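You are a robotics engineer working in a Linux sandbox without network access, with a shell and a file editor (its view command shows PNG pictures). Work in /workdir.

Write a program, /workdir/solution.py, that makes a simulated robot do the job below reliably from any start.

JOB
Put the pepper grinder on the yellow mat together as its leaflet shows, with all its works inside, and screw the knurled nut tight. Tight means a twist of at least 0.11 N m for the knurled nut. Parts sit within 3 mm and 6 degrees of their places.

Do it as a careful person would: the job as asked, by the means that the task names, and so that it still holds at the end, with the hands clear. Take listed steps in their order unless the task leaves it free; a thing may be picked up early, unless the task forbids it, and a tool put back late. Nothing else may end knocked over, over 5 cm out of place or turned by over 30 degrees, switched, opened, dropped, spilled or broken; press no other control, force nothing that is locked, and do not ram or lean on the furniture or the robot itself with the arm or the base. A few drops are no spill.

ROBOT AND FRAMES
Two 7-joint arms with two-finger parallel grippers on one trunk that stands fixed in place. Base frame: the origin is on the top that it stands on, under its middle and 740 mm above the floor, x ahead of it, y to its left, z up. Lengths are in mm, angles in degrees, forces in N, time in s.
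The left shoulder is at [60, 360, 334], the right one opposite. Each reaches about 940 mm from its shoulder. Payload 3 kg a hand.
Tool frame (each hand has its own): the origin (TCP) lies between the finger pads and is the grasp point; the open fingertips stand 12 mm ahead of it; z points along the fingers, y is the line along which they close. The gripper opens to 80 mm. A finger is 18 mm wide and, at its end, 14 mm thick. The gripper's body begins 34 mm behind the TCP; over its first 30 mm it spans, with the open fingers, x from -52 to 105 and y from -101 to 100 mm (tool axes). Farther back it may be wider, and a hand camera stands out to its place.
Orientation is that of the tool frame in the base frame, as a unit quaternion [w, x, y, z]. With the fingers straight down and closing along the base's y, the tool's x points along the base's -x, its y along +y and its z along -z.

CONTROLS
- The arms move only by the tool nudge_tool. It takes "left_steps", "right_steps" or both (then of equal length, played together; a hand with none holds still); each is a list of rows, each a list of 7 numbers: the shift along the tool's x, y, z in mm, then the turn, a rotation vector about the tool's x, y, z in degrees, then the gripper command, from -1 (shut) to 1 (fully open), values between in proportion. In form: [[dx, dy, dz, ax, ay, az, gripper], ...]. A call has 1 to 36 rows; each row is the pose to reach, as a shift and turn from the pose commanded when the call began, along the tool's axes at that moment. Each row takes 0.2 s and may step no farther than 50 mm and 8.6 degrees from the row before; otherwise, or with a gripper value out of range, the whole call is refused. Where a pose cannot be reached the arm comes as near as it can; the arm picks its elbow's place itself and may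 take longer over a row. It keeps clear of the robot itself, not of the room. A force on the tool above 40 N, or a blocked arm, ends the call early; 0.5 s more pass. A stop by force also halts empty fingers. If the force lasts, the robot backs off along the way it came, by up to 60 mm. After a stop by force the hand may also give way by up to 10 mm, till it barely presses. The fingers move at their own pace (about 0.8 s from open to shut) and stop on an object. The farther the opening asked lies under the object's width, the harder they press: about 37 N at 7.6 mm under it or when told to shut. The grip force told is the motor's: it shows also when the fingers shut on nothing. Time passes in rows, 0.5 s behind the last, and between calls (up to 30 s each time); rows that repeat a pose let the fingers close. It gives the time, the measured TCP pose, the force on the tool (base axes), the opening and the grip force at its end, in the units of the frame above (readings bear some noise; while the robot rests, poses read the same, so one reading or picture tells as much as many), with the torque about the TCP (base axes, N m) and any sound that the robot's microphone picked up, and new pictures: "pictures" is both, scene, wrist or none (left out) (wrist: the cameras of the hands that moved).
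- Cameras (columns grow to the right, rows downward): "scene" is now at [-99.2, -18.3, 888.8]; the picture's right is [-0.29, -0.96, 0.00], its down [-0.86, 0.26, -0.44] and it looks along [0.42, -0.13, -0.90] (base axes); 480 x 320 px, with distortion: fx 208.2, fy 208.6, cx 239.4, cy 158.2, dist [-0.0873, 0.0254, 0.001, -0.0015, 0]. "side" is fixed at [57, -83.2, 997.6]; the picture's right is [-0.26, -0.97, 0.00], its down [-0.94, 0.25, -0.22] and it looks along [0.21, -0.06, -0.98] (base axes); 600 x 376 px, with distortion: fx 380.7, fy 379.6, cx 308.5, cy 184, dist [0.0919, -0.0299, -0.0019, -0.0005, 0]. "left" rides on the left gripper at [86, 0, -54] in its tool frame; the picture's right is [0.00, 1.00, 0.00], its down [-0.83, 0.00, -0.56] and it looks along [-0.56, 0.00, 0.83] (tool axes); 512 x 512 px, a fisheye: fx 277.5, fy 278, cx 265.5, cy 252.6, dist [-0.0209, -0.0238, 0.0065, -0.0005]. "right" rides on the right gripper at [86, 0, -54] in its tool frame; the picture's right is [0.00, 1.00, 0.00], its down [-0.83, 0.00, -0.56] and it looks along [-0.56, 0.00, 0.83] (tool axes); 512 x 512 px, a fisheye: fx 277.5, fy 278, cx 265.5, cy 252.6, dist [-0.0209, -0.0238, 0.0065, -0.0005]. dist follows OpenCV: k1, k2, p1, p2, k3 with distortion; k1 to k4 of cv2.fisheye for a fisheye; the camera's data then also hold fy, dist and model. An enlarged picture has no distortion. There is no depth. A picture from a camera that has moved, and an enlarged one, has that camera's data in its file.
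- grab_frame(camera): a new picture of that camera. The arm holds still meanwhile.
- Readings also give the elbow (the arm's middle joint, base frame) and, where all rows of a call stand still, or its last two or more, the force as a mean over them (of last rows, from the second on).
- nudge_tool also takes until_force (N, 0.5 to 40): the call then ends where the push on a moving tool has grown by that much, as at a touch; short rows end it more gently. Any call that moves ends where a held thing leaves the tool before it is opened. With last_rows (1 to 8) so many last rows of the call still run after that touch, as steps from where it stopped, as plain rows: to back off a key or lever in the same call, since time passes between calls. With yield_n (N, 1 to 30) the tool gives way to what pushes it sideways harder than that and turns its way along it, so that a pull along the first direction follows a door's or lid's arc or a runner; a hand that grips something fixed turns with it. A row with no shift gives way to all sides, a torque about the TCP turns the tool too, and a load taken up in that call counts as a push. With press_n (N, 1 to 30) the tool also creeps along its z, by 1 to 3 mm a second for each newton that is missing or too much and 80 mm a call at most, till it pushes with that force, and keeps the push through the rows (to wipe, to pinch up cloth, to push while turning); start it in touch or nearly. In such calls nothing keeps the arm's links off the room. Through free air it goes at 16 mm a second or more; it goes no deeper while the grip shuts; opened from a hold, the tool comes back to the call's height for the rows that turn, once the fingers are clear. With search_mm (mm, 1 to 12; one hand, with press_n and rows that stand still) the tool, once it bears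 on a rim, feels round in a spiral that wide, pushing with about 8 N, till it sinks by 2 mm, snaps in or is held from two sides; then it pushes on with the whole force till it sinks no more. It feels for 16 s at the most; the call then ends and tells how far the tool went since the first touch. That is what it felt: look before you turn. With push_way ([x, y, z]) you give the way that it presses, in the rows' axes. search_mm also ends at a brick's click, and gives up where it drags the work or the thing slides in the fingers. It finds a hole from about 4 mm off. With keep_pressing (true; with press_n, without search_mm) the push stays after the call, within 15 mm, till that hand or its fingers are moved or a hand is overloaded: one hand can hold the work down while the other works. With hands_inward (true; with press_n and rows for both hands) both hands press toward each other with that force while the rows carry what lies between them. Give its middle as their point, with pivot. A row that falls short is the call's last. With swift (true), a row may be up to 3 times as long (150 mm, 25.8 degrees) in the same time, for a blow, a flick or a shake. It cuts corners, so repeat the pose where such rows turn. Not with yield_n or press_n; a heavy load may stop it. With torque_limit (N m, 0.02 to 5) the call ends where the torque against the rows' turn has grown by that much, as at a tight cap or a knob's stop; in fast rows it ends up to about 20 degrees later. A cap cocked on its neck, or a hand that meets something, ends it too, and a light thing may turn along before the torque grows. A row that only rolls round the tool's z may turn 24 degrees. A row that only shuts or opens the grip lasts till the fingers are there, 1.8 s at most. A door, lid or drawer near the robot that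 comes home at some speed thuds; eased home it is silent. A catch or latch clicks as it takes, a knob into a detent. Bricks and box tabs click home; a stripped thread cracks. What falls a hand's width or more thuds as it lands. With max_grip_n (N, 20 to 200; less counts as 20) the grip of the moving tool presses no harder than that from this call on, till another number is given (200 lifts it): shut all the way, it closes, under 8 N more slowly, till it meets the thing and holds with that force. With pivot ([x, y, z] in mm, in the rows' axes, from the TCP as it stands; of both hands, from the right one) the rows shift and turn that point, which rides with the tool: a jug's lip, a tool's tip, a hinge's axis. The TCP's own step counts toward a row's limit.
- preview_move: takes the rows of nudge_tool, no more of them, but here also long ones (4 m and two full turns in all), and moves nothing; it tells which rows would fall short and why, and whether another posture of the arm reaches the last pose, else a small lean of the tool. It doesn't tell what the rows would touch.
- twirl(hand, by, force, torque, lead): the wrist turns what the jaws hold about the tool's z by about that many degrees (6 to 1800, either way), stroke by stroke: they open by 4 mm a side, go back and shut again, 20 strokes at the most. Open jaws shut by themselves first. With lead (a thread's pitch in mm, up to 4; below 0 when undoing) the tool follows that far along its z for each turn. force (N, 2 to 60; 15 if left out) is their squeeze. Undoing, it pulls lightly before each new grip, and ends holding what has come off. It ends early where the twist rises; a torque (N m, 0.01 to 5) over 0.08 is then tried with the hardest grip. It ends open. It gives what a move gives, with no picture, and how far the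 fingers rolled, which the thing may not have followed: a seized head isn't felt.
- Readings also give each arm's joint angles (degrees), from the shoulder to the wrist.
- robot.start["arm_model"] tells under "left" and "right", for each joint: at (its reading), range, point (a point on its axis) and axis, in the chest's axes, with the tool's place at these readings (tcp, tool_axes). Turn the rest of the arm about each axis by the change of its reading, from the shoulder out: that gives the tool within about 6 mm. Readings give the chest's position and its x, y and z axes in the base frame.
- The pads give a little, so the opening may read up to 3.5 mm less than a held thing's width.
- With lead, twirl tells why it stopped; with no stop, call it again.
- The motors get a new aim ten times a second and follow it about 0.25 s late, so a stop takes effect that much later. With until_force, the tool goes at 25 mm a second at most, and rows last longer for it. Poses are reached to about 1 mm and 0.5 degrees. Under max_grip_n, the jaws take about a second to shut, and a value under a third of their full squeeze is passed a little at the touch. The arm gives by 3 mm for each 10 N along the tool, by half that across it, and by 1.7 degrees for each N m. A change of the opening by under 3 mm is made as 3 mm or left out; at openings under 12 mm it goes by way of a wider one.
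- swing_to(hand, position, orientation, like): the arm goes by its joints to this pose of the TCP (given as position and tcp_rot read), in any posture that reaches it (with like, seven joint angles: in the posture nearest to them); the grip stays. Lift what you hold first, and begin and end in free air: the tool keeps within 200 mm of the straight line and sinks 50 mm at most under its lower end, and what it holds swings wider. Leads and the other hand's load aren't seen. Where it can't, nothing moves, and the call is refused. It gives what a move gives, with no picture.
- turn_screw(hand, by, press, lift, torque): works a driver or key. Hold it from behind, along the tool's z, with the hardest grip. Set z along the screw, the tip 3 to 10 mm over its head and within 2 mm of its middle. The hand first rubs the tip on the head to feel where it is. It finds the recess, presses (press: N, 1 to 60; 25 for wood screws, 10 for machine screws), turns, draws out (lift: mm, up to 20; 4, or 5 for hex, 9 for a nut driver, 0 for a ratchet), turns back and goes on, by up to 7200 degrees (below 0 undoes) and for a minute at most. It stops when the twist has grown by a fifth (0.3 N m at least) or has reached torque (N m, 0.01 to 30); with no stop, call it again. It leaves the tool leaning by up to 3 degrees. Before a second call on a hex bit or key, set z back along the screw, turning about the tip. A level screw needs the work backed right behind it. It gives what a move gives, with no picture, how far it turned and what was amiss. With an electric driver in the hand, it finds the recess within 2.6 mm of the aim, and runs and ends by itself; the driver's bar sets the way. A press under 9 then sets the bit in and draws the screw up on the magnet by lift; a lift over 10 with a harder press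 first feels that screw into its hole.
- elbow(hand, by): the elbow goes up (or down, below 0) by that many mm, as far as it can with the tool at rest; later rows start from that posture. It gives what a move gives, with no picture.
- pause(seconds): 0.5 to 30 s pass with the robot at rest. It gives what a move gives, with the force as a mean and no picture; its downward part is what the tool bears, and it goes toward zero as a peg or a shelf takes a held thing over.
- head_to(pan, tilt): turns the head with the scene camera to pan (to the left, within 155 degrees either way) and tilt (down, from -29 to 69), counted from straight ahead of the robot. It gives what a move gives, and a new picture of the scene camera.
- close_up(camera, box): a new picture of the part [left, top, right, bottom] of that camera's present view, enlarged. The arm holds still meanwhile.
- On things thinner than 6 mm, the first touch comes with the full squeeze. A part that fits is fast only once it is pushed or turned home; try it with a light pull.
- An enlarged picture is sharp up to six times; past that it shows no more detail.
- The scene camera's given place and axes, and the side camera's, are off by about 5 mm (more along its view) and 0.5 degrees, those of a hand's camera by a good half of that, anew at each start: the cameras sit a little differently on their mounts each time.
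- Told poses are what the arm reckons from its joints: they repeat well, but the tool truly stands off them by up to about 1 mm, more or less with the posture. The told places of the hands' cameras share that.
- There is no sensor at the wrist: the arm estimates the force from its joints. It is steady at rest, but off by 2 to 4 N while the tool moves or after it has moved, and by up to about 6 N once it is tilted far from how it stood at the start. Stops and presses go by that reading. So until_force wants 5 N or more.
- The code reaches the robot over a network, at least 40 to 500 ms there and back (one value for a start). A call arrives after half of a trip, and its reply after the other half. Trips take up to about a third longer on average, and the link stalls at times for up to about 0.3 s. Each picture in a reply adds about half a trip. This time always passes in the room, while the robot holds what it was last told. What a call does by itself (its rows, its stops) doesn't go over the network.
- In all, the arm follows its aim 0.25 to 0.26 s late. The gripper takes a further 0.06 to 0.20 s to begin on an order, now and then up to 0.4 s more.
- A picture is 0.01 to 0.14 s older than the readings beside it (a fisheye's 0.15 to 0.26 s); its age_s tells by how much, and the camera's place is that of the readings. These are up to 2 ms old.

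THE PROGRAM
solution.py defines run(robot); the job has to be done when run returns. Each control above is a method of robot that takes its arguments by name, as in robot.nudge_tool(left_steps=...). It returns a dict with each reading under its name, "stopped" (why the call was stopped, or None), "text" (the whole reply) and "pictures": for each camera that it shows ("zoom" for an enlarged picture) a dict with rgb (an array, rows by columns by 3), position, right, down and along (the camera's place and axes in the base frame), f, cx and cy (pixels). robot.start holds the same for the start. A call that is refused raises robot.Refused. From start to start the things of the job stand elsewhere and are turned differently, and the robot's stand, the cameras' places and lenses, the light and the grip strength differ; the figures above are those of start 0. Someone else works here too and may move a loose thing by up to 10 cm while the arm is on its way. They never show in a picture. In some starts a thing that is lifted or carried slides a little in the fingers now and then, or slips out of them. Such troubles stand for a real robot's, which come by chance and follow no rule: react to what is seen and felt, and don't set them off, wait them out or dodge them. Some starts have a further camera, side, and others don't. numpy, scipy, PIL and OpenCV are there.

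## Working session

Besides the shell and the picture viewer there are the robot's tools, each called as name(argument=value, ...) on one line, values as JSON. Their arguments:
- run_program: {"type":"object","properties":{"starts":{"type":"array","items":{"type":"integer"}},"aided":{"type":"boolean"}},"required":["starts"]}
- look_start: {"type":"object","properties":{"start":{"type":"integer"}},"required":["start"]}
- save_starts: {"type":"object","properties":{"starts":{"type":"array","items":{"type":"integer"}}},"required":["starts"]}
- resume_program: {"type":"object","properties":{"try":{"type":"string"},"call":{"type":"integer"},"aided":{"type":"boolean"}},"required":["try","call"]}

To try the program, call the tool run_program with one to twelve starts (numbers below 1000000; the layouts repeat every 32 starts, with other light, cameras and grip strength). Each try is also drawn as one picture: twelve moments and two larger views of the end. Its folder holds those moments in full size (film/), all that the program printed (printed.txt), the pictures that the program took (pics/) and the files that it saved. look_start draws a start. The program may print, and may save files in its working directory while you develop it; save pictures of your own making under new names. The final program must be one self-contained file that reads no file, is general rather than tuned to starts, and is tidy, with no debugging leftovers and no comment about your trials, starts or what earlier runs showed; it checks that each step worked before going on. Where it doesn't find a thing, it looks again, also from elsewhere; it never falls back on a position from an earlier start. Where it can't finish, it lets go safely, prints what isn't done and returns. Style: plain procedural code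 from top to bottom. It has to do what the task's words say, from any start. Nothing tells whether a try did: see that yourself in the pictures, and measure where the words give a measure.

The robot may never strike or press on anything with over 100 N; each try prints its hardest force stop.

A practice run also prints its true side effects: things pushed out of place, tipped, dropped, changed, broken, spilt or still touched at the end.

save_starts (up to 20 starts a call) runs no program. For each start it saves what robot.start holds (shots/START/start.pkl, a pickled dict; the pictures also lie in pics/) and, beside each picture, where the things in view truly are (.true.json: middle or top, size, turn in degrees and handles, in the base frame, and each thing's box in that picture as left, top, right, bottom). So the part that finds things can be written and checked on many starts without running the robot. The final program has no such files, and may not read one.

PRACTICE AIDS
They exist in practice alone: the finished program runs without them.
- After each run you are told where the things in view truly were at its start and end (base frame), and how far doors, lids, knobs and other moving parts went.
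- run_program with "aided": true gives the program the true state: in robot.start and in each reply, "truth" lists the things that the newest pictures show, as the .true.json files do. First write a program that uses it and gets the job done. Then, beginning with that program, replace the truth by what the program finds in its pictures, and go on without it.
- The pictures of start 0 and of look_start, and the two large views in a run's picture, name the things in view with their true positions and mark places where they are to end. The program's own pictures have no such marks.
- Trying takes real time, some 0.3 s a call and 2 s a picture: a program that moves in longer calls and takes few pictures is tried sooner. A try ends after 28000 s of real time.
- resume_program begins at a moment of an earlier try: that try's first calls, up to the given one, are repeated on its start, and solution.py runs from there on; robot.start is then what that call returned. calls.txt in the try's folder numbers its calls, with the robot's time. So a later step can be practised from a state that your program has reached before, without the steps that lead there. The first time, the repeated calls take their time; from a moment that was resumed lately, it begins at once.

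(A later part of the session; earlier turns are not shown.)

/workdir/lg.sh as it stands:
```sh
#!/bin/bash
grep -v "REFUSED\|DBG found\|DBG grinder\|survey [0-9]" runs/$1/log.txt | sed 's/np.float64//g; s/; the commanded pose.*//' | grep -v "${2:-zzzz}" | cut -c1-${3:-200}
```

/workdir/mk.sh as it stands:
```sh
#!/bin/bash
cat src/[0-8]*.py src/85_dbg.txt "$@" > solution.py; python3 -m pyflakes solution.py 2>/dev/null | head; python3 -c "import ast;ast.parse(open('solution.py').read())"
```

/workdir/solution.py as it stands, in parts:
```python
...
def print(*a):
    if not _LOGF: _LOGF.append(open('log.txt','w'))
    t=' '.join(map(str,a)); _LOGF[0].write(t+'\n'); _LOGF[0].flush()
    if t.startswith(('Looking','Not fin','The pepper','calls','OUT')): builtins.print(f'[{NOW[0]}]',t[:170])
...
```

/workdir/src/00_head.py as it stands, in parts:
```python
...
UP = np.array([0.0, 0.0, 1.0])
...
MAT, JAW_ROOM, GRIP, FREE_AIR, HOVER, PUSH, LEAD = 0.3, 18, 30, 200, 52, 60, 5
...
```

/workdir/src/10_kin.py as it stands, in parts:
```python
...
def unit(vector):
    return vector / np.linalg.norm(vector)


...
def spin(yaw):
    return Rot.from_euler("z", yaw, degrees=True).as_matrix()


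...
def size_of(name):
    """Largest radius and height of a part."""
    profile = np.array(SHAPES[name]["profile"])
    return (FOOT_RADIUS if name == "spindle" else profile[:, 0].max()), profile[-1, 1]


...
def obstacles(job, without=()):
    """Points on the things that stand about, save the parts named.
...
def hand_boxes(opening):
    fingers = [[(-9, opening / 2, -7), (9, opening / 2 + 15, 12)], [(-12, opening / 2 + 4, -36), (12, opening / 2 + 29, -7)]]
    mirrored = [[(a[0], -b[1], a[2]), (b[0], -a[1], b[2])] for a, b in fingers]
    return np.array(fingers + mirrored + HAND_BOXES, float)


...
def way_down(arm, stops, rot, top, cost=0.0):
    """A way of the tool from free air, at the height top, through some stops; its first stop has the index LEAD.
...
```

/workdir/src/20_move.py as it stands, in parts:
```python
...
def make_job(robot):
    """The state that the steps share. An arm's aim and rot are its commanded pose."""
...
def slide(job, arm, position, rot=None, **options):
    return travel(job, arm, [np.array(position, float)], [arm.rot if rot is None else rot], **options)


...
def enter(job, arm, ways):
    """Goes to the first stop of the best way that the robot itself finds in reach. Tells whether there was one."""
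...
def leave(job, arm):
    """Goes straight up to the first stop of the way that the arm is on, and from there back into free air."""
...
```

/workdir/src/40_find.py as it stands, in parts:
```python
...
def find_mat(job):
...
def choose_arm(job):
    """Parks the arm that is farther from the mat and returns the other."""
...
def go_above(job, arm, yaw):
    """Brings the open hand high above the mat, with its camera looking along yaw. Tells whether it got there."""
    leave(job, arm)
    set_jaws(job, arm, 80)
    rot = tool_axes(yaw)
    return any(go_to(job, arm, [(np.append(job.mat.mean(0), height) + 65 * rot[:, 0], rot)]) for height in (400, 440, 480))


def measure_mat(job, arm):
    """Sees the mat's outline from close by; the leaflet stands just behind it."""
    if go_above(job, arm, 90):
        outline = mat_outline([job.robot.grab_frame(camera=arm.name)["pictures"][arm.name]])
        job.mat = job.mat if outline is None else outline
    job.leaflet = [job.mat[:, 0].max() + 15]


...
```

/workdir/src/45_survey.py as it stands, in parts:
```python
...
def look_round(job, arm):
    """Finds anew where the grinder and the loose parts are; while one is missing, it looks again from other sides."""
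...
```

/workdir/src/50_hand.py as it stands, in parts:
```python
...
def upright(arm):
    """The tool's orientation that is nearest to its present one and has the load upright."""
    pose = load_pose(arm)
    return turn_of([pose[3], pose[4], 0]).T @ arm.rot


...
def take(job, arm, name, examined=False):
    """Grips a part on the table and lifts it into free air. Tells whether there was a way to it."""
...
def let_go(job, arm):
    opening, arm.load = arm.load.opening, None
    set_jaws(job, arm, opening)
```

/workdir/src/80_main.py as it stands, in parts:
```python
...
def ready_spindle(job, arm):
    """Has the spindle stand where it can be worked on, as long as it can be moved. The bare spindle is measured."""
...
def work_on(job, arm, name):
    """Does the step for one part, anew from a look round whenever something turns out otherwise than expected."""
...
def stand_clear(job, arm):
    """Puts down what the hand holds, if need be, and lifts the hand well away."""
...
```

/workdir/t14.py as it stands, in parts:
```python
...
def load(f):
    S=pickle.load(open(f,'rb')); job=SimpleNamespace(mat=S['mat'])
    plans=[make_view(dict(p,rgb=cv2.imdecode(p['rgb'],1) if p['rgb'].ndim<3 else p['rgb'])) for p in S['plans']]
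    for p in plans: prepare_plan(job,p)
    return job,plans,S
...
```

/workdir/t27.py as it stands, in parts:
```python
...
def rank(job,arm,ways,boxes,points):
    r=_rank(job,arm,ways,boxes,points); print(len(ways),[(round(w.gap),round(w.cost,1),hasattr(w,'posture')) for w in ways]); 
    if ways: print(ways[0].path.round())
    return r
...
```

run_program(starts=[0,4,14], aided=true)

```text
start 0: the program crashed; ended at 140 s after 79 calls; force stops 0; side effects: pm cone is still touched; picture: runs/054_start0/film.png
truly, at the start (base frame, mm): grinder spindle middle [178.0, -190.0, 67.0], turned 105.0 degrees; grinding cone middle [228.0, -273.0, 9.0], turned 104.0 degrees; grinding ring middle [443.0, -158.0, 9.0], turned -150.0 degrees; grinder spring middle [385.0, -106.0, 10.0], turned 152.0 degrees; grinder body middle [341.0, -32.0, 43.0], turned 149.0 degrees; guide bush middle [261.0, -79.0, 6.0], turned 43.0 degrees; grinder head middle [326.0, -175.0, 18.0], turned -63.0 degrees; knurled nut middle [331.0, -341.0, 9.0], turned -138.0 degrees; leaflet middle [627.0, -195.0, 133.0], turned -94.0 degrees; cheese slate middle [425.0, 95.0, 7.0], turned -90.0 degrees; goat cheese box middle [425.0, 180.0, 14.0], turned -80.0 degrees; cheese safe roof middle [290.0, 132.0, 16.0], turned -90.0 degrees; leaflet middle [634.0, 295.0, 133.0], turned -90.0 degrees
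truly, at the end (base frame, mm): grinder spindle middle [427.0, -274.0, 67.0], turned 15.0 degrees; grinding cone middle [340.0, -212.0, 227.0], turned 108.0 degrees; grinding ring middle [443.0, -158.0, 9.0], turned -150.0 degrees; grinder spring middle [385.0, -106.0, 10.0], turned 152.0 degrees; grinder body middle [341.0, -32.0, 43.0], turned 149.0 degrees; guide bush middle [261.0, -79.0, 6.0], turned 43.0 degrees; grinder head middle [326.0, -175.0, 18.0], turned -63.0 degrees; knurled nut middle [331.0, -341.0, 9.0], turned -138.0 degrees; leaflet middle [627.0, -195.0, 133.0], turned -94.0 degrees; gauze panel middle [346.0, 450.0, 48.0], turned -90.0 degrees; gauze panel middle [388.0, 450.0, 48.0], turned -90.0 degrees; gauze panel middle [304.0, 450.0, 48.0], turned -90.0 degrees; gauze panel middle [262.0, 450.0, 48.0], turned -90.0 degrees; cheese slate middle [425.0, 95.0, 7.0], turned -90.0 degrees; cheese safe frame middle [328.0, 295.0, 57.0], turned -90.0 degrees; cheese safe roof middle [290.0, 132.0, 16.0], turned -90.0 degrees
[79] calls 79 cpu 23.481195195
Traceback (most recent call last):
  File "solution.py", line 1738, in run
    try: _run(robot)
         ~~~~^^^^^^^
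  File "solution.py", line 1786, in _run
    onto_foot(job,arm,name)
    ~~~~~~~~~^^^^^^^^^^^^^^
  File "solution.py", line 1776, in onto_foot
    assert enter(job,arm,rank(job,arm,ways,hand_boxes(arm.load.opening),pts))
           ~~~~~^^^^^^^^^^^^^^^^^^^^^^^^^^^^^^^^^^^^^^^^^^^^^^^^^^^^^^^^^^^^^
AssertionError

start 4: the program ran to its end; ended at 120 s after 56 calls; force stops 0; side effects: none; picture: runs/054_start4/film.png
truly, at the start (base frame, mm): grinder spindle middle [402.0, -232.0, 67.0], turned 110.0 degrees; grinding cone middle [187.0, -126.0, 9.0], turned 123.0 degrees; grinding ring middle [222.0, -253.0, 9.0], turned 0.0 degrees; grinder spring middle [439.0, -149.0, 10.0], turned 97.0 degrees; grinder body middle [298.0, -133.0, 43.0], turned -116.0 degrees; guide bush middle [302.0, -305.0, 6.0], turned 99.0 degrees; grinder head middle [420.0, -26.0, 18.0], turned -15.0 degrees; knurled nut middle [193.0, -312.0, 9.0], turned -40.0 degrees; leaflet middle [625.0, -166.0, 133.0], turned -91.0 degrees; leaflet middle [634.0, 295.0, 133.0], turned -90.0 degrees; cheese slate middle [425.0, 95.0, 7.0], turned -90.0 degrees; leaflet middle [951.0, 105.0, 133.0], turned 90.0 degrees; goat cheese box middle [425.0, 180.0, 14.0], turned -80.0 degrees
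truly, at the end (base frame, mm): grinder spindle middle [402.0, -232.0, 67.0], turned 110.0 degrees; grinding cone middle [149.0, -51.0, 9.0], turned 127.0 degrees; grinding ring middle [222.0, -253.0, 9.0], turned 0.0 degrees; grinder spring middle [439.0, -149.0, 10.0], turned 97.0 degrees; grinder body middle [298.0, -133.0, 43.0], turned -116.0 degrees; guide bush middle [302.0, -305.0, 6.0], turned 99.0 degrees; grinder head middle [420.0, -26.0, 18.0], turned -15.0 degrees; knurled nut middle [193.0, -312.0, 9.0], turned -40.0 degrees; cheese safe roof middle [290.0, 132.0, 16.0], turned -90.0 degrees; cheese slate middle [425.0, 95.0, 7.0], turned -90.0 degrees; gauze panel middle [346.0, 450.0, 48.0], turned -90.0 degrees; gauze panel middle [388.0, 450.0, 48.0], turned -90.0 degrees; gauze panel middle [304.0, 450.0, 48.0], turned -90.0 degrees; gauze panel middle [262.0, 450.0, 48.0], turned -90.0 degrees; cheese safe frame middle [328.0, 295.0, 57.0], turned -90.0 degrees; goat cheese box middle [425.0, 180.0, 14.0], turned -80.0 degrees
[55] Not finished: the cone is not where it was.
[56] calls 56 cpu 18.37835555

start 14: the program crashed; ended at 133 s after 75 calls; force stops 0; side effects: pm cone is still touched; picture: runs/054_start14/film.png
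truly, at the start (base frame, mm): grinder spindle middle [467.0, -200.0, 67.0], turned -18.0 degrees; grinding cone middle [362.0, -141.0, 9.0], turned 144.0 degrees; grinding ring middle [279.0, -173.0, 9.0], turned 59.0 degrees; grinder spring middle [285.0, -269.0, 10.0], turned 138.0 degrees; grinder body middle [465.0, -74.0, 43.0], turned 87.0 degrees; guide bush middle [337.0, -89.0, 6.0], turned 99.0 degrees; grinder head middle [369.0, -308.0, 18.0], turned -91.0 degrees; knurled nut middle [365.0, -371.0, 9.0], turned -119.0 degrees; leaflet middle [640.0, -197.0, 133.0], turned -90.0 degrees; cheese slate middle [425.0, 95.0, 7.0], turned -90.0 degrees; goat cheese box middle [425.0, 180.0, 14.0], turned -80.0 degrees
truly, at the end (base frame, mm): grinder spindle middle [467.0, -200.0, 67.0], turned -18.0 degrees; grinding cone middle [361.0, -141.0, 209.0], turned 144.0 degrees; grinding ring middle [279.0, -173.0, 9.0], turned 59.0 degrees; grinder spring middle [285.0, -269.0, 10.0], turned 138.0 degrees; grinder body middle [465.0, -74.0, 43.0], turned 87.0 degrees; guide bush middle [337.0, -89.0, 6.0], turned 99.0 degrees; grinder head middle [369.0, -308.0, 18.0], turned -91.0 degrees; knurled nut middle [365.0, -371.0, 9.0], turned -119.0 degrees; leaflet middle [640.0, -197.0, 133.0], turned -90.0 degrees; cheese slate middle [425.0, 95.0, 7.0], turned -90.0 degrees; cheese safe roof middle [290.0, 132.0, 16.0], turned -90.0 degrees; gauze panel middle [346.0, 450.0, 48.0], turned -90.0 degrees; goat cheese box middle [425.0, 180.0, 14.0], turned -80.0 degrees; gauze panel middle [388.0, 450.0, 48.0], turned -90.0 degrees; gauze panel middle [304.0, 450.0, 48.0], turned -90.0 degrees; gauze panel middle [262.0, 450.0, 48.0], turned -90.0 degrees
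[75] calls 75 cpu 25.442372356
Traceback (most recent call last):
  File "solution.py", line 1738, in run
    try: _run(robot)
         ~~~~^^^^^^^
  File "solution.py", line 1786, in _run
    onto_foot(job,arm,name)
    ~~~~~~~~~^^^^^^^^^^^^^^
  File "solution.py", line 1776, in onto_foot
    assert enter(job,arm,rank(job,arm,ways,hand_boxes(arm.load.opening),pts))
           ~~~~~^^^^^^^^^^^^^^^^^^^^^^^^^^^^^^^^^^^^^^^^^^^^^^^^^^^^^^^^^^^^^
AssertionError
```

```bash
cd /workdir && cat > /tmp/q.txt <<'E'

def onto_foot(job,arm,name):
    sp=job.places['spindle']; assert take(job,arm,name); ways=[]
    for yaw in range(0,360,15):
      for sg in (-1,1):
        rot=spin(yaw)@upright(arm); place=sp[:3]+sg*(size_of(name)[0]+6)*unit(rot[:,0]*[1,1,0])+106*UP
        ways.append(way_down(arm,np.linspace(place+HOVER*UP,place,4),rot,FREE_AIR+40,0))
    assert enter(job,arm,rank(job,arm,ways,hand_boxes(arm.load.opening),obstacles(job,['spindle'])))
    slide(job,arm,arm.way.path[-1],step=4,until_force=6); let_go(job,arm); leave(job,arm)
    go_above(job,arm,90); job.robot.grab_frame(camera='right'); print('OUT placed',TRUTH[name],TRUTH['spindle'])
def _run(robot):
    job=make_job(robot); find_mat(job); arm=choose_arm(job); measure_mat(job,arm)
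    try:
        look_round(job,arm); ready_spindle(job,arm)
        for name in ('cone','ring','spring'):
            for k in range(3*(name!='ring')):
                try:
                    if name not in job.places: look_round(job,arm)
                    onto_foot(job,arm,name); break
                except Retry as e: job.places.pop(name,None)
            work_on(job,arm,name); print('OUT done',name)
    except (GiveUp,Retry,robot.Refused) as reason: print(f"Not finished: {reason}.")
    stand_clear(job,arm)
E
./mk.sh /tmp/q.txt
```

```text
(no output)
```

run_program(starts=[0,4,14], aided=true)

```text
start 0: the program crashed; ended at 212 s after 151 calls; force stops 0; side effects: none; picture: runs/055_start0/film.png
truly, at the start (base frame, mm): grinder spindle middle [178.0, -190.0, 67.0], turned 105.0 degrees; grinding cone middle [228.0, -273.0, 9.0], turned 104.0 degrees; grinding ring middle [443.0, -158.0, 9.0], turned -150.0 degrees; grinder spring middle [385.0, -106.0, 10.0], turned 152.0 degrees; grinder body middle [341.0, -32.0, 43.0], turned 149.0 degrees; guide bush middle [261.0, -79.0, 6.0], turned 43.0 degrees; grinder head middle [326.0, -175.0, 18.0], turned -63.0 degrees; knurled nut middle [331.0, -341.0, 9.0], turned -138.0 degrees; leaflet middle [627.0, -195.0, 133.0], turned -94.0 degrees; cheese slate middle [425.0, 95.0, 7.0], turned -90.0 degrees; goat cheese box middle [425.0, 180.0, 14.0], turned -80.0 degrees; cheese safe roof middle [290.0, 132.0, 16.0], turned -90.0 degrees; leaflet middle [634.0, 295.0, 133.0], turned -90.0 degrees
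truly, at the end (base frame, mm): grinder spindle middle [429.0, -274.0, 67.0], turned 15.0 degrees; grinding cone middle [351.0, -214.0, 13.0], turned 113.0 degrees; grinding ring middle [443.0, -158.0, 9.0], turned -150.0 degrees; grinder spring middle [385.0, -106.0, 10.0], turned 152.0 degrees; grinder body middle [341.0, -32.0, 43.0], turned 149.0 degrees; guide bush middle [261.0, -79.0, 6.0], turned 43.0 degrees; grinder head middle [326.0, -175.0, 18.0], turned -62.0 degrees; knurled nut middle [331.0, -341.0, 9.0], turned -138.0 degrees; gauze panel middle [346.0, 450.0, 48.0], turned -90.0 degrees; gauze panel middle [388.0, 450.0, 48.0], turned -90.0 degrees; gauze panel middle [304.0, 450.0, 48.0], turned -90.0 degrees; gauze panel middle [262.0, 450.0, 48.0], turned -90.0 degrees; cheese safe frame middle [328.0, 295.0, 57.0], turned -90.0 degrees; leaflet middle [627.0, -195.0, 133.0], turned -94.0 degrees; panel holder middle [325.0, 450.0, 9.0], turned -90.0 degrees; thumb nut middle [219.0, 330.0, 8.0], turned -90.0 degrees
[151] calls 151 cpu 65.94116839
Traceback (most recent call last):
  File "solution.py", line 1738, in run
    try: _run(robot)
         ~~~~^^^^^^^
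  File "solution.py", line 1783, in _run
    onto_foot(job,arm,name); break
    ~~~~~~~~~^^^^^^^^^^^^^^
  File "solution.py", line 1767, in onto_foot
    sp=job.places['spindle']; assert take(job,arm,name); ways=[]
                                     ~~~~^^^^^^^^^^^^^^
  File "solution.py", line 1109, in take
    arm.jaws, pose = WIDTH[name] + JAW_ROOM, job.places[name]
                                             ~~~~~~~~~~^^^^^^
KeyError: 'cone'

start 4: the program ran to its end; ended at 766 s after 375 calls; force stops 0; side effects: none; picture: runs/055_start4/film.png
truly, at the start (base frame, mm): grinder spindle middle [402.0, -232.0, 67.0], turned 110.0 degrees; grinding cone middle [187.0, -126.0, 9.0], turned 123.0 degrees; grinding ring middle [222.0, -253.0, 9.0], turned 0.0 degrees; grinder spring middle [439.0, -149.0, 10.0], turned 97.0 degrees; grinder body middle [298.0, -133.0, 43.0], turned -116.0 degrees; guide bush middle [302.0, -305.0, 6.0], turned 99.0 degrees; grinder head middle [420.0, -26.0, 18.0], turned -15.0 degrees; knurled nut middle [193.0, -312.0, 9.0], turned -40.0 degrees; leaflet middle [625.0, -166.0, 133.0], turned -91.0 degrees; leaflet middle [634.0, 295.0, 133.0], turned -90.0 degrees; cheese slate middle [425.0, 95.0, 7.0], turned -90.0 degrees; leaflet middle [951.0, 105.0, 133.0], turned 90.0 degrees; goat cheese box middle [425.0, 180.0, 14.0], turned -80.0 degrees
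truly, at the end (base frame, mm): grinder spindle middle [391.0, -201.0, 67.0], turned 110.0 degrees; grinding cone middle [392.0, -201.0, 15.0], turned 21.0 degrees; grinding ring middle [391.0, -200.0, 15.0], turned -55.0 degrees; grinder spring middle [401.0, -196.0, 34.0], turned -67.0 degrees; grinder body middle [298.0, -133.0, 43.0], turned -116.0 degrees; guide bush middle [302.0, -305.0, 6.0], turned 99.0 degrees; grinder head middle [420.0, -26.0, 18.0], turned -15.0 degrees; knurled nut middle [193.0, -312.0, 9.0], turned -40.0 degrees; leaflet middle [625.0, -166.0, 133.0], turned -91.0 degrees; gauze panel middle [346.0, 450.0, 48.0], turned -90.0 degrees; gauze panel middle [388.0, 450.0, 48.0], turned -90.0 degrees; gauze panel middle [304.0, 450.0, 48.0], turned -90.0 degrees; gauze panel middle [262.0, 450.0, 48.0], turned -90.0 degrees; cheese safe frame middle [328.0, 295.0, 57.0], turned -90.0 degrees; cheese slate middle [425.0, 95.0, 7.0], turned -90.0 degrees; panel holder middle [325.0, 450.0, 9.0], turned -90.0 degrees
[75] OUT placed [ 419. -227.   15.  108.    0.] [ 402. -232.   67.  110.    0.]
[125] Looking round again: the cone may have lain on the spindle's foot.
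[216] OUT done cone
[247] OUT done ring
[288] OUT placed [ 401. -196.   34.  -67.    6.] [ 391. -201.   67.  110.    0.]
[373] OUT done spring
[375] calls 375 cpu 95.363955106

start 14: the program ran to its end; ended at 950 s after 593 calls; force stops 1, the hardest at 45 N; side effects: none; picture: runs/055_start14/film.png
truly, at the start (base frame, mm): grinder spindle middle [467.0, -200.0, 67.0], turned -18.0 degrees; grinding cone middle [362.0, -141.0, 9.0], turned 144.0 degrees; grinding ring middle [279.0, -173.0, 9.0], turned 59.0 degrees; grinder spring middle [285.0, -269.0, 10.0], turned 138.0 degrees; grinder body middle [465.0, -74.0, 43.0], turned 87.0 degrees; guide bush middle [337.0, -89.0, 6.0], turned 99.0 degrees; grinder head middle [369.0, -308.0, 18.0], turned -91.0 degrees; knurled nut middle [365.0, -371.0, 9.0], turned -119.0 degrees; leaflet middle [640.0, -197.0, 133.0], turned -90.0 degrees; cheese slate middle [425.0, 95.0, 7.0], turned -90.0 degrees; goat cheese box middle [425.0, 180.0, 14.0], turned -80.0 degrees
truly, at the end (base frame, mm): grinder spindle middle [427.0, -209.0, 67.0], turned 115.0 degrees; grinding cone middle [426.0, -209.0, 15.0], turned -65.0 degrees; grinding ring middle [426.0, -209.0, 15.0], turned 59.0 degrees; grinder spring middle [426.0, -210.0, 33.0], turned -31.0 degrees; grinder body middle [465.0, -73.0, 43.0], turned 87.0 degrees; guide bush middle [337.0, -89.0, 6.0], turned 99.0 degrees; grinder head middle [369.0, -308.0, 18.0], turned -91.0 degrees; knurled nut middle [365.0, -371.0, 9.0], turned -119.0 degrees; leaflet middle [640.0, -197.0, 133.0], turned -90.0 degrees; gauze panel middle [346.0, 450.0, 48.0], turned -90.0 degrees; gauze panel middle [388.0, 450.0, 48.0], turned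 -90.0 degrees; gauze panel middle [304.0, 450.0, 48.0], turned -90.0 degrees; gauze panel middle [262.0, 450.0, 48.0], turned -90.0 degrees; cheese safe frame middle [328.0, 295.0, 57.0], turned -90.0 degrees; panel holder middle [325.0, 450.0, 9.0], turned -90.0 degrees; thumb nut middle [219.0, 330.0, 8.0], turned -90.0 degrees
[85] OUT placed [ 452. -189.   15. -156.    0.] [ 467. -200.   67.  -18.    0.]
[135] Looking round again: the cone may have lain on the spindle's foot.
[245] OUT done cone
[276] OUT done ring
[297] OUT placed [ 423. -170.   35.   77.    0.] [ 411. -176.   67.  115.    0.]
[387] Looking round again: the spring may have lain on the spindle's foot.
[419] Looking round again: the spring had to be pushed aside.
[451] Looking round again: the spring had to be pushed aside.
[516] Looking round again: the toppled spring has been turned.
[590] OUT done spring
[592] calls 592 cpu 153.520864882
```

```bash
cd /workdir; ./lg.sh 055_start0 "check_load\|enter #" 220 | tail -12; echo ----; ./lg.sh 055_start4 "check_load" 220 | sed -n '/placed/,$p' | cut -c1-200; 
```

```text
DBG mount [-0.1  -1.78  0.83 -0.07 -0.02 -0.02]
  [68] fit 13 take cone [ 226.91 -271.73    0.27    0.     -0.     14.21] d [-0.89  0.89 -0.03  0.   -0.   14.21] found [0.35] T [ 228. -273.    9.  104.    0.]
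  [69] enter: none of 0
  [69] enter: none of 0
  [69] enter: none of 0
DBG examined cone [ 226.93 -271.7     0.29   -0.     -0.     12.46] [0.37] [ 228. -273.    9.  104.    0.]
  [73] fit 14 take cone [ 226.26 -272.37    0.28    0.     -0.     14.06] d [-0.67 -0.67 -0.01  0.   -0.    1.6 ] found [0.38] T [ 228. -273.    9.  104.    0.]
  [78] >> nudge_tool ['heard: thud', 'stopped in row 7 (right hand): the held thing left the tool
  survey spindle [ 428.69 -272.75    0.28   -0.     -0.      6.12] [0.73 0.69] T [ 429. -274.   67.   15.    0.]
  survey spindle [ 428.82 -273.      0.29    0.     -0.      4.62] [0.73 0.65] T [ 429. -274.   67.   15.    0.]
  survey spindle [ 428.67 -272.87    0.28    0.     -0.      5.78] [0.6  0.68] T [ 429. -274.   67.   15.    0.]
calls 151 cpu 65.94116839
----
OUT placed [ 419. -227.   15.  108.    0.] [ 402. -232.   67.  110.    0.]
  survey spindle [ 402.26 -232.59    0.28   -0.     -0.     18.85] [0.72 0.75] T [ 402. -232.   67.  110.    0.]
  [102] enter #0 of 5 lean -0  cost 6.2 gap 25 [ 433.26 -286.28  185.  ] [ 11. -14.   0. 159.   0.  35.  71.]
  [107] enter #0 of 5 lean -0  cost 6.2 gap 25 [ 449.76 -192.74  185.  ] [ 24.  -6.  -0. 151.  -0.  36. -16.]
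  [112] enter #0 of 5 lean -0  cost 6.5 gap 25 [ 354.77 -192.74  185.  ] [  32.  -21.   -2.  166.   -2.   35. -109.]
  [113] fit 7 calibrate spindle [ 402.21 -232.56    0.28   -0.     -0.     19.87] d [-0.06  0.03  0.   -0.   -0.    1.01] found [0.8  0.76 0.8 ] T [ 402. -232.   67.  110.    0.]
DBG mount [ 1.64 -2.31  2.51 -0.25 -0.06 -0.06]
  [114] enter: none of 0
  [117] enter #0 of 1 lean -0  cost -3.4 gap 15 [ 390.28 -199.66  118.28] [ 18. -13.   6. 162.   2.  31.  92.]
  [121] fit 8 look_at_spindle spindle [ 402.15 -232.32    0.58    0.     -0.     19.98] d [-0.06  0.25  0.28  0.   -0.    0.05] found [0.9  0.91] T [ 402. -232.   67.  110.    0.]
  [124] !! truth moved spindle [ 402. -232.   67.  110.    0.] -> [ 391. -200.   69.  110.    1.]
  [124] !! truth moved cone [ 419. -227.   15.  108.    0.] -> [ 433. -266.    9.  103.    0.]
Looking round again: the cone may have lain on the spindle's foot.
  survey spindle [ 391.4  -201.78    0.28    0.     -0.     38.23] [0.8  0.72] T [ 391. -201.   67.  110.    0.]
  [154] enter #0 of 5 lean -0  cost 6.2 gap 25 [ 422.4  -255.48  185.  ] [ 20. -14.  -4. 160.  -1.  35.  77.]
  [159] enter #0 of 5 lean -0  cost 6.2 gap 25 [ 438.9  -161.93  185.  ] [ 29.  -6.  -2. 150.  -0.  35. -12.]
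  [164] enter #0 of 5 lean -0  cost 6.4 gap 25 [ 343.91 -161.93  185.  ] [  39.  -20.   -4.  165.   -2.   35. -103.]
  [165] fit 9 calibrate spindle [ 391.4  -201.17    0.28   -0.     -0.    110.7 ] d [ 0.    0.61 -0.   -0.   -0.   72.48] found [0.83 0.85 0.86] T [ 391. -201.   67.  110.    0.]
DBG mount [ 1.63 -2.36  2.54 -0.27 -0.04 -0.07]
  [169] enter #0 of 54 lean -12  cost 1.0 gap 22 [ 433.   -267.     15.91] [  8.  11.   5. 151.  10.  29.  19.]
  [170] fit 10 take cone [ 432.83 -266.51    0.24   -0.     -0.     13.13] d [-0.17  0.49 -0.06 -0.   -0.   13.26] found [0.49] T [ 433. -266.    9.  103.    0.]
  [174] enter #0 of 13 lean -0  cost 3.6 gap 21 [ 433.  -267.   107.3] [ 13.   1.   1. 159.  -0.  20.  74.]
  [179] enter #0 of 13 lean -0  cost 4.3 gap 25 [ 433.  -267.    67.3] [ 18.  10.  -3. 158.   3.  12. -68.]
  [184] enter #0 of 15 lean -0  cost 2.5 gap 19 [ 433.  -267.    67.3] [  16.   10.   -2.  158.    2.   12. -128.]
DBG examined cone [ 433.27 -266.6    -0.42   -0.      0.     12.81] [0.49 0.57 0.58 0.61] [ 433. -266.    9.  103.    0.]
  [189] enter #0 of 49 lean -0  cost 1.0 gap 20 [ 433.27 -266.6    14.  ] [-28.  13.  35. 156. -32.  15. -96.]
  [190] fit 11 take cone [ 433.24 -266.12   -0.35   -0.      0.     13.03] d [-0.03  0.48  0.07 -0.    0.    0.22] found [0.63] T [ 433. -266.    9.  103.    0.]
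  [199] enter #0 of 3 lean -0  cost 0.0 gap 25 [ 391.55 -200.95  103.7 ] [ 25.  -2.   2. 150.   0.  32. -24.]
  [203] fit 16 look_at_spindle spindle [ 391.41 -201.48    0.05   -0.1     0.01  109.74] d [ 0.01 -0.3  -0.25 -0.1   0.01 -0.7 ] found [0.9  0.86] T [ 391. -201.   67.  110.    0.]
DBG insert (0, 0, 0) depth 46.28652485089731 of 46.299999339797054 [ 0.2  1.8 -1.1]
  [213] enter #0 of 4 lean -0  cost 0.0 gap 25 [ 391.41 -201.48  160.05] [  24.   -9.    1.  158.   -0.   31. -174.]
  [215] fit 21 look_at_spindle spindle [ 391.39 -200.59    0.41   -0.02   -0.    109.52] d [-0.03  0.89  0.11 -0.02 -0.   -0.22] found [0.88] T [ 391. -201.   67.  110.    0.]
  [216] fit 22 is_seated cone [ 391.44 -200.59    6.07   -0.5     0.04  109.44] d [ 0.06  0.01 -0.04 -0.5   0.04 -0.08] found [0.59] T [ 392. -201.   15.   21.    0.]
OUT done cone
  [220] enter #0 of 9 lean -38 arc cost 8.3 gap 9 [ 222.92 -253.21   18.29] [ 48.  -1.  -0. 171. -36.  46.  -9.]
  [221] fit 23 take ring [ 222.28 -254.22   -0.2    -0.     -0.     -0.1 ] d [-0.63 -1.02 -0.5  -0.   -0.   -0.02] found [0.9] T [ 222. -253.    9.    0.    0.]
  [230] enter #0 of 13 lean -37  cost 0.0 gap 25 [ 391.18 -200.42   62.51] [ 27.  12.  -2. 127.  -2.  77.  -4.]
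  [234] fit 25 look_at_spindle spindle [ 391.14 -201.46    0.38   -0.1    -0.02  109.66] d [-0.24 -0.86  0.08 -0.1  -0.02  0.14] found [0.82 0.88] T [ 391. -201.   67.  110.    0.]
DBG insert (0, 0, 0) depth 90.61556749393344 of 90.49999507879988 [ 0.5 -1.2  0.3]
  [244] enter #0 of 4 lean -0  cost 0.0 gap 25 [ 391.14 -201.46  160.38] [  24.   -9.    2.  158.    1.   31. -175.]
  [246] fit 27 look_at_spindle spindle [ 391.74 -200.82    0.32   -0.02    0.    109.14] d [ 0.6   0.64  0.02 -0.02  0.   -0.52] found [0.91] T [ 391. -201.   67.  110.    0.]
  [247] fit 28 is_seated ring [ 391.6  -200.      5.42   -0.2    -0.64  109.17] d [-0.14  0.82 -0.4  -0.2  -0.64  0.03] found [0.84] T [ 391. -200.   15.  -55.    0.]
OUT done ring
  [251] enter #0 of 28 lean -0  cost 2.3 gap 12 [ 439.72 -149.5    14.8 ] [  10.   15.   16.  149.  -16.   17. -155.]
  [252] fit 29 take spring [ 439.2  -148.82   -0.2    -0.      0.     -0.02] d [-0.51  0.68  0.01 -0.    0.    0.07] found [0.66] T [ 439. -149.   10.   97.    0.]
  [256] enter #0 of 10 lean -0  cost 5.5 gap 19 [ 439.72 -149.5   159.  ] [ 23.  -1.   6. 150.  -0.  32.  89.]
  [261] enter #0 of 13 lean -0  cost 3.6 gap 22 [ 439.72 -149.5   109.  ] [ 28.   7.   1. 150.  -0.  23. -11.]
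  [266] enter #0 of 11 lean -0  cost 4.4 gap 20 [ 439.72 -149.5    69.  ] [  31.   14.   -2.  149.    1.   17. -152.]
DBG examined spring [ 438.94 -148.97   -0.59    0.     -0.      0.2 ] [0.63 0.83 0.68 0.74] [ 439. -149.   10.   97.    0.]
  [271] enter #0 of 28 lean -0  cost 2.4 gap 12 [ 438.94 -148.97   14.41] [  11.   15.   15.  149.  -14.   17. -156.]
  [272] fit 30 take spring [ 438.76 -148.46   -0.52    0.     -0.      0.08] d [-0.18  0.51  0.07  0.    0.   -0.12] found [0.62] T [ 439. -149.   10.   97.    0.]
  [281] enter #0 of 44 lean -1  cost 0.0 gap 25 [ 402.72 -194.43  106.32] [ 24.  -9.   2. 159.  -0.  31.  -4.]
OUT placed [ 401. -196.   34.  -67.    6.] [ 391. -201.   67.  110.    0.]
  [363] enter #0 of 4 lean -0  cost 0.0 gap 25 [ 391.8  -201.95  160.3 ] [  23.   -9.    2.  158.    1.   31. -175.]
  [365] fit 35 look_at_spindle spindle [ 391.87 -200.93    0.44   -0.02   -0.    108.83] d [ 0.07  1.02  0.14 -0.02 -0.   -0.31] found [0.9] T [ 391. -201.   67.  110.    0.]
  [366] fit 36 is_seated spring [ 391.65 -200.09   22.61   -0.99   -0.81  108.83] d [-0.22  0.85 -0.33 -0.99 -0.81  0.  ] found [0.31] T [ 401. -196.   34.  -67.    6.]
  [370] enter #0 of 4 lean -0  cost 0.0 gap 25 [ 391.87 -200.93  160.44] [  24.   -9.    2.  158.    1.   31. -174.]
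  [372] fit 37 look_at_spindle spindle [ 391.84 -200.68    0.44   -0.01   -0.    108.88] d [-0.03  0.26  0.14 -0.01 -0.    0.05] found [0.91] T [ 391. -201.   67.  110.    0.]
  [373] fit 38 is_seated spring [ 391.49 -199.78   23.84   -0.96    0.07  108.84] d [-0.35  0.9   0.91 -0.96  0.07 -0.04] found [0.3] T [ 401. -196.   34.  -67.    6.]
OUT done spring
calls 375 cpu 95.363955106
```

```bash
cd /workdir && ./lg.sh 055_start14 "check_load\|look_at_spindle\|calibrate" 200 | sed -n '/placed/,$p'; grep "survey [0-9]" runs/055_start14/log.txt runs/055_start0/log.txt runs/055_start4/log.txt | cut -c1-100
```

```text
OUT placed [ 452. -189.   15. -156.    0.] [ 467. -200.   67.  -18.    0.]
  survey spindle [ 466.35 -200.34    0.29   -0.     -0.     66.81] [0.74 0.76] T [ 467. -200.   67.  -18.    0.]
  [112] enter #0 of 5 lean -0  cost 6.2 gap 25 [ 497.35 -254.04  185.  ] [  9.  -3.   5. 146.   1.  36.  73.]
  [117] enter #0 of 5 lean -0  cost 6.2 gap 25 [ 513.85 -160.49  185.  ] [ 17.   4.   6. 137.  -1.  38. -16.]
  [122] enter #0 of 5 lean -0  cost 6.2 gap 25 [ 418.86 -160.49  185.  ] [  31.   -8.   -2.  153.   -1.   35. -110.]
DBG mount [-3.75  0.02 -0.45  0.41  0.08 -0.06]
  [124] enter: none of 0
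  [127] enter #0 of 1 lean -0  cost -3.4 gap 25 [ 477.32 -166.78  118.29] [ 15.  -4.   4. 152.   1.  32. -53.]
  [134] !! truth moved spindle [ 467. -200.   67.  -18.    0.] -> [ 477. -167.   69.  -18.    0.]
  [134] !! truth moved cone [ 452. -189.   15. -156.    0.] -> [ 437. -234.    9. -176.    0.]
Looking round again: the cone may have lain on the spindle's foot.
  survey spindle [ 477.31 -168.79    0.29    0.      0.     -5.01] [0.75 0.82] T [ 477. -167.   67.  -18.    0.]
  [164] enter #0 of 32 lean -0  cost 0.0 gap 25 [ 477.31 -168.79  108.29] [ 23.   2.   2. 145.   0.  32.  30.]
  [165] fit 9 take spindle [ 476.99 -168.29    0.2     0.      0.    -15.33] d [ -0.32   0.5   -0.09   0.    -0.   -10.32] found [0.87] T [ 477. -167.   67.  -18.    0.]
  [174] enter #0 of 48 lean 0  cost 0.0 gap 25 [ 409.68 -176.52  108.39] [ 29.  -7.  -1. 157.   0.  30. -87.]
  [177] >> nudge_tool ["stopped in row 5 (right hand): the force on the tool changed by as much as was asked
  [183] enter #0 of 5 lean -0  cost 6.2 gap 25 [ 441.56 -229.98  185.  ] [ 22. -10.  -3. 155.  -1.  35.  80.]
  [188] enter #0 of 5 lean -0  cost 6.2 gap 25 [ 458.05 -136.43  185.  ] [ 35.  -2.  -6. 145.   0.  36. -11.]
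  [193] enter #0 of 5 lean -0  cost 6.2 gap 25 [ 363.06 -136.43  185.  ] [  40.  -14.   -4.  160.   -2.   35. -102.]
DBG mount [-3.72 -0.01 -0.65  0.43  0.08 -0.09]
  [198] enter #0 of 38 lean -12  cost 2.6 gap 13 [ 436.53 -235.5    15.9 ] [  8.  12.   8. 150.  16.  27.  32.]
  [199] fit 13 take cone [ 436.25 -235.18    0.34   -0.      0.      3.31] d [-0.28  0.32  0.05 -0.    0.    3.35] found [0.48] T [ 437. -234.    9. -176.    0.]
  [203] enter #0 of 13 lean -0  cost 3.6 gap 21 [ 436.53 -235.5   107.29] [ 17.   3.   1. 157.  -0.  20.  78.]
  [208] enter #0 of 10 lean -0  cost 5.0 gap 18 [ 436.53 -235.5   107.29] [ 15.   3.   3. 157.  -0.  20. -42.]
  [213] enter #0 of 14 lean -0  cost 3.6 gap 22 [ 436.53 -235.5   107.29] [  21.    3.   -2.  157.    0.   21. -122.]
DBG examined cone [ 436.52 -234.87    0.03   -0.     -0.      3.69] [0.38 0.62 0.58 0.56] [ 437. -234.    9. -176.    0.]
  [218] enter #0 of 33 lean -12  cost 3.2 gap 12 [ 436.52 -234.87   15.64] [  6.  12.  10. 150.  13.  27.  31.]
  [219] fit 14 take cone [ 436.51 -234.8     0.18   -0.     -0.      3.73] d [-0.01  0.07  0.15 -0.    0.    0.05] found [0.51] T [ 437. -234.    9. -176.    0.]
  [228] enter #0 of 4 lean -12  cost 0.1 gap 25 [ 410.4  -175.95  103.36] [ 24.   2.  11. 142. -14.  44. -39.]
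DBG insert (0, 0, 0) depth 48.70356140721621 of 48.2999997714425 [ 1.  -0.1 -1.7]
  [242] enter #0 of 4 lean -0  cost 0.0 gap 25 [ 410.67 -176.72  160.28] [ 27. -11.   1. 160.   0.  31.   2.]
  [245] fit 25 is_seated cone [ 410.58 -177.07    6.53    0.22   -0.62  115.32] d [-0.03 -0.11  0.35  0.22 -0.62  0.29] found [0.55] T [ 411. -176.   15.  -64.    0.]
OUT done cone
  [249] enter #0 of 119 lean -12  cost 1.7 gap 25 [ 278.87 -173.65   16.9 ] [ 38.   1.   2. 168.  -2.  23.  -2.]
  [250] fit 26 take ring [ 278.4  -174.59    0.12   -0.      0.      0.22] d [-0.47 -0.93 -0.17 -0.    0.    0.29] found [0.92] T [ 279. -173.    9.   59.    0.]
  [259] enter #0 of 15 lean -12  cost 0.0 gap 25 [ 410.62 -176.38  103.26] [ 32.   5.  -4. 138.  -4.  48. -13.]
DBG insert (0, 0, 0) depth 47.53730949571724 of 47.49999992882836 [ 0.2  0.4 -0.8]
  [273] enter #0 of 4 lean -0  cost 0.0 gap 25 [ 410.62 -176.62  160.46] [ 29. -11.  -1. 160.  -0.  31.   3.]
  [276] fit 31 is_seated ring [ 411.02 -177.84    5.62    0.33    0.26  114.93] d [ 0.19 -0.96 -0.27  0.33  0.26  0.07] found [0.8] T [ 411. -177.   15.   59.    0.]
OUT done ring
  [280] enter #0 of 52 lean -25 arc cost 3.9 gap 22 [ 284.92 -269.48   17.48] [ 26.  -3.   2. 172. -46.  32. -19.]
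  [281] fit 32 take spring [ 285.36 -269.88   -0.1    -0.     -0.     -0.16] d [ 0.44 -0.4   0.11 -0.   -0.   -0.17] found [0.77] T [ 285. -269.   10.  138.    0.]
  [290] enter #0 of 42 lean -25  cost 0.0 gap 25 [ 421.83 -170.52  106.4 ] [ 27.   6.   1. 136.  -1.  62.  -2.]
OUT placed [ 423. -170.   35.   77.    0.] [ 411. -176.   67.  115.    0.]
  [372] enter #0 of 4 lean -0  cost 0.0 gap 25 [ 411.69 -177.41  160.3 ] [ 27. -11.   1. 160.   0.  31.   2.]
  [375] fit 38 is_seated spring [ 410.97 -176.69   24.47   -0.14    0.29  115.21] d [ 0.05  0.08  1.6  -0.14  0.29  0.02] found [0.13] T [ 423. -170.   35.   77.    0.]
  [379] enter #0 of 2 lean -0  cost -4.5 gap 25 [ 425.82 -208.44  118.37] [ 29.  -8.  -4. 157.  -1.  31. -90.]
  [386] !! truth moved spindle [ 411. -176.   67.  115.    0.] -> [ 426. -209.   69.  115.    1.]
  [386] !! truth moved cone [ 411. -176.   15.  -64.    0.] -> [ 426. -209.   16.  -64.    1.]
  [386] !! truth moved ring [ 411. -177.   15.   59.    0.] -> [ 425. -208.   17.   59.    1.]
  [386] !! truth moved spring [ 423. -170.   35.   77.    0.] -> [ 403. -115.    7.    3.   90.]
Looking round again: the spring may have lain on the spindle's foot.
  [413] enter: none of 0
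  [416] enter #0 of 3 lean -38  cost 13.9 gap 11 [ 396.47 -151.79   18.5 ] [  38.   16.    4.  146. -103.   31.  -31.]
  [418] !! truth moved spring [ 403. -115.    7.    3.   90.] -> [ 391. -174.    7.  -10.   90.]
Looking round again: the spring had to be pushed aside.
  [445] enter: none of 0
  [448] enter #0 of 2 lean -52 arc cost 14.6 gap 3 [ 335.92 -155.49   26.03] [  48.   11.   -7.  157. -109.   46.  -14.]
  [450] !! truth moved spring [ 391. -174.    7.  -10.   90.] -> [ 366. -169.    7.  169.   90.]
Looking round again: the spring had to be pushed aside.
  [480] enter #0 of 4 lean -38  cost 7.6 gap 8 [ 365.19 -174.05   17.  ] [ 46.  17.  -6. 142. -24.  56. -17.]
  [481] fit 40 take spring [ 364.75 -179.52    7.05  -87.67   20.33   76.94] d [ 1.53  3.32  0.06  0.14  0.63 -0.41] found [0.59] T [ 366. -169.    7.  169.   90.]
  [485] enter #0 of 13 lean -0  cost 3.3 gap 16 [ 365.32 -173.47   63.69] [ 32.   8.  -0. 163.   1.  10.  90.]
  [490] enter #0 of 11 lean -0  cost 4.0 gap 17 [ 365.32 -173.47   63.69] [ 32.   8.  -0. 163.   1.  10.  11.]
  [495] enter #0 of 13 lean -0  cost 4.1 gap 17 [ 365.32 -173.47  103.69] [  35.   -1.   -4.  164.    0.   18. -109.]
DBG examined spring [ 364.03 -179.86    6.88  -88.28   17.52   78.78] [0.27 0.45 0.57 0.39] [ 366. -169.    7.  169.   90.]
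  [500] enter #1 of 5 lean -38  cost 7.9 gap 8 [ 365.79 -171.03   17.  ] [ 49.  17.  -8. 142. -25.  55. -18.]
  [501] fit 41 take spring [ 364.58 -179.58    6.94  -87.72   20.13   77.08] d [ 0.55  0.28  0.06  0.56  2.61 -1.7 ] found [0.55] T [ 366. -169.    7.  169.   90.]
  [504] >> nudge_tool ['stopped in row 2 (right hand): the force on the tool passed its limit at 45 N (the readings are from after the stop)
  [510] enter #0 of 149 lean 30  cost 8.0 gap 19 [285.07 -82.56  16.39] [  40.   14.    6.  145.   15.   49. -166.]
Looking round again: the toppled spring has been turned.
  [543] enter #0 of 154 lean -12  cost 1.1 gap 25 [283.09 -81.1   16.41] [ 39.   8.  11. 156.  12.  26.  23.]
  [544] fit 50 take spring [282.37 -81.77  -0.2   -0.    -0.     0.4 ] d [-0.72 -0.67  0.   -0.   -0.    0.34] found [0.65] T [283. -81.  10. -71.   0.]
  [548] enter #0 of 12 lean -0  cost 3.6 gap 25 [283.09 -81.1   69.  ] [ 52.   6.  -0. 163.  -0.  10.  92.]
  [553] enter #0 of 15 lean -0  cost 2.6 gap 25 [283.09 -81.1   69.  ] [ 49.   7.   2. 163.  -2.  10.  13.]
  [558] enter #0 of 15 lean -0  cost 2.6 gap 25 [283.09 -81.1   69.  ] [ 54.   6.  -2. 163.   2.  11. -90.]
DBG examined spring [282.39 -81.85  -0.36   0.    -0.    -3.71] [0.67 0.6  0.66 0.71] [283. -81.  10. -71.   0.]
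  [563] enter #0 of 155 lean -12  cost 1.0 gap 22 [282.39 -81.85  16.25] [ 44.   8.   6. 156.   9.  28.  16.]
  [564] fit 51 take spring [282.85 -81.84  -0.48   0.    -0.    -3.76] d [ 0.46  0.01 -0.13  0.   -0.   -0.06] found [0.72] T [283. -81.  10. -71.   0.]
  [573] enter #0 of 16 lean -13  cost 0.1 gap 25 [ 426.32 -209.39  103.47] [ 30.   4.  -2. 140. -11.  46. -30.]
DBG insert (0, 0, 0) depth 46.2174379767597 of 46.500000000000014 [ 1.2 -0.8 -0.1]
  [587] enter #0 of 4 lean -0  cost 0.0 gap 25 [ 426.18 -210.05  160.53] [ 22.  -8.  -2. 156.  -0.  31. -96.]
  [590] fit 59 is_seated spring [ 426.29 -210.1    23.09    0.83    0.18  115.16] d [-0.21 -0.16  0.14  0.83  0.18  0.01] found [0.67] T [ 426. -210.   33.  -31.    0.]
OUT done spring
calls 592 cpu 153.520864882
runs/055_start14/log.txt:  [30] survey 1 cpu 7 missing [] {'bush': [0.0, -1.0, 0, np.float64(0.0)], 
runs/055_start14/log.txt:  [109] survey 2 cpu 8 missing [] {'bush': [1.0, -0.0, 0, np.float64(0.0)],
runs/055_start14/log.txt:  [161] survey 3 cpu 7 missing [] {'bush': [1.0, -0.0, 0, np.float64(0.0)],
runs/055_start14/log.txt:  [321] survey 4 cpu 6 missing ['spring'] {'spindle': [-0.0, -1.0, 0, np.fl
runs/055_start14/log.txt:  [345] survey 5 cpu 7 missing ['spring'] {'spindle': [1.0, -0.0, 0, np.flo
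runs/055_start14/log.txt:  [369] survey 6 cpu 6 missing ['spring'] {'spindle': [1.0, -1.0, 0, np.flo
runs/055_start14/log.txt:  [413] survey 7 cpu 4 missing [] {'spindle': [-1.0, -1.0, 0, np.float64(0.
runs/055_start14/log.txt:  [445] survey 8 cpu 4 missing [] {'spindle': [-0.0, -1.0, 0, np.float64(0.
runs/055_start14/log.txt:  [477] survey 9 cpu 6 missing [] {'spindle': [-0.0, -1.0, 0, np.float64(0.
runs/055_start14/log.txt:  [540] survey 10 cpu 4 missing [] {'spindle': [-1.0, -1.0, 0, np.float64(0
runs/055_start0/log.txt:  [30] survey 1 cpu 8 missing [] {'bush': [-1.0, 0.0, 0, np.float64(0.0)], '
runs/055_start0/log.txt:  [103] survey 2 cpu 12 missing ['cone'] {'bush': [-1.0, -0.0, 0, np.float64
runs/055_start0/log.txt:  [127] survey 3 cpu 12 missing ['cone'] {'bush': [-1.0, -0.0, 0, np.float64
runs/055_start0/log.txt:  [151] survey 4 cpu 12 missing ['cone'] {'bush': [-1.0, -0.0, 0, np.float64
runs/055_start4/log.txt:  [30] survey 1 cpu 7 missing [] {'bush': [-0.0, -1.0, 0, np.float64(0.0)], 
runs/055_start4/log.txt:  [99] survey 2 cpu 8 missing [] {'bush': [0.0, -0.0, 0, np.float64(0.0)], '
runs/055_start4/log.txt:  [151] survey 3 cpu 8 missing [] {'bush': [0.0, 0.0, 0, np.float64(0.0)], '
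runs/055_start4/log.txt:  [312] survey 4 cpu 7 missing ['spring'] {'spindle': [1.0, -1.0, 0, np.floa
runs/055_start4/log.txt:  [336] survey 5 cpu 6 missing ['spring'] {'spindle': [1.0, 0.0, 0, np.float
runs/055_start4/log.txt:  [360] survey 6 cpu 6 missing ['spring'] {'spindle': [1.0, -1.0, 0, np.floa
```

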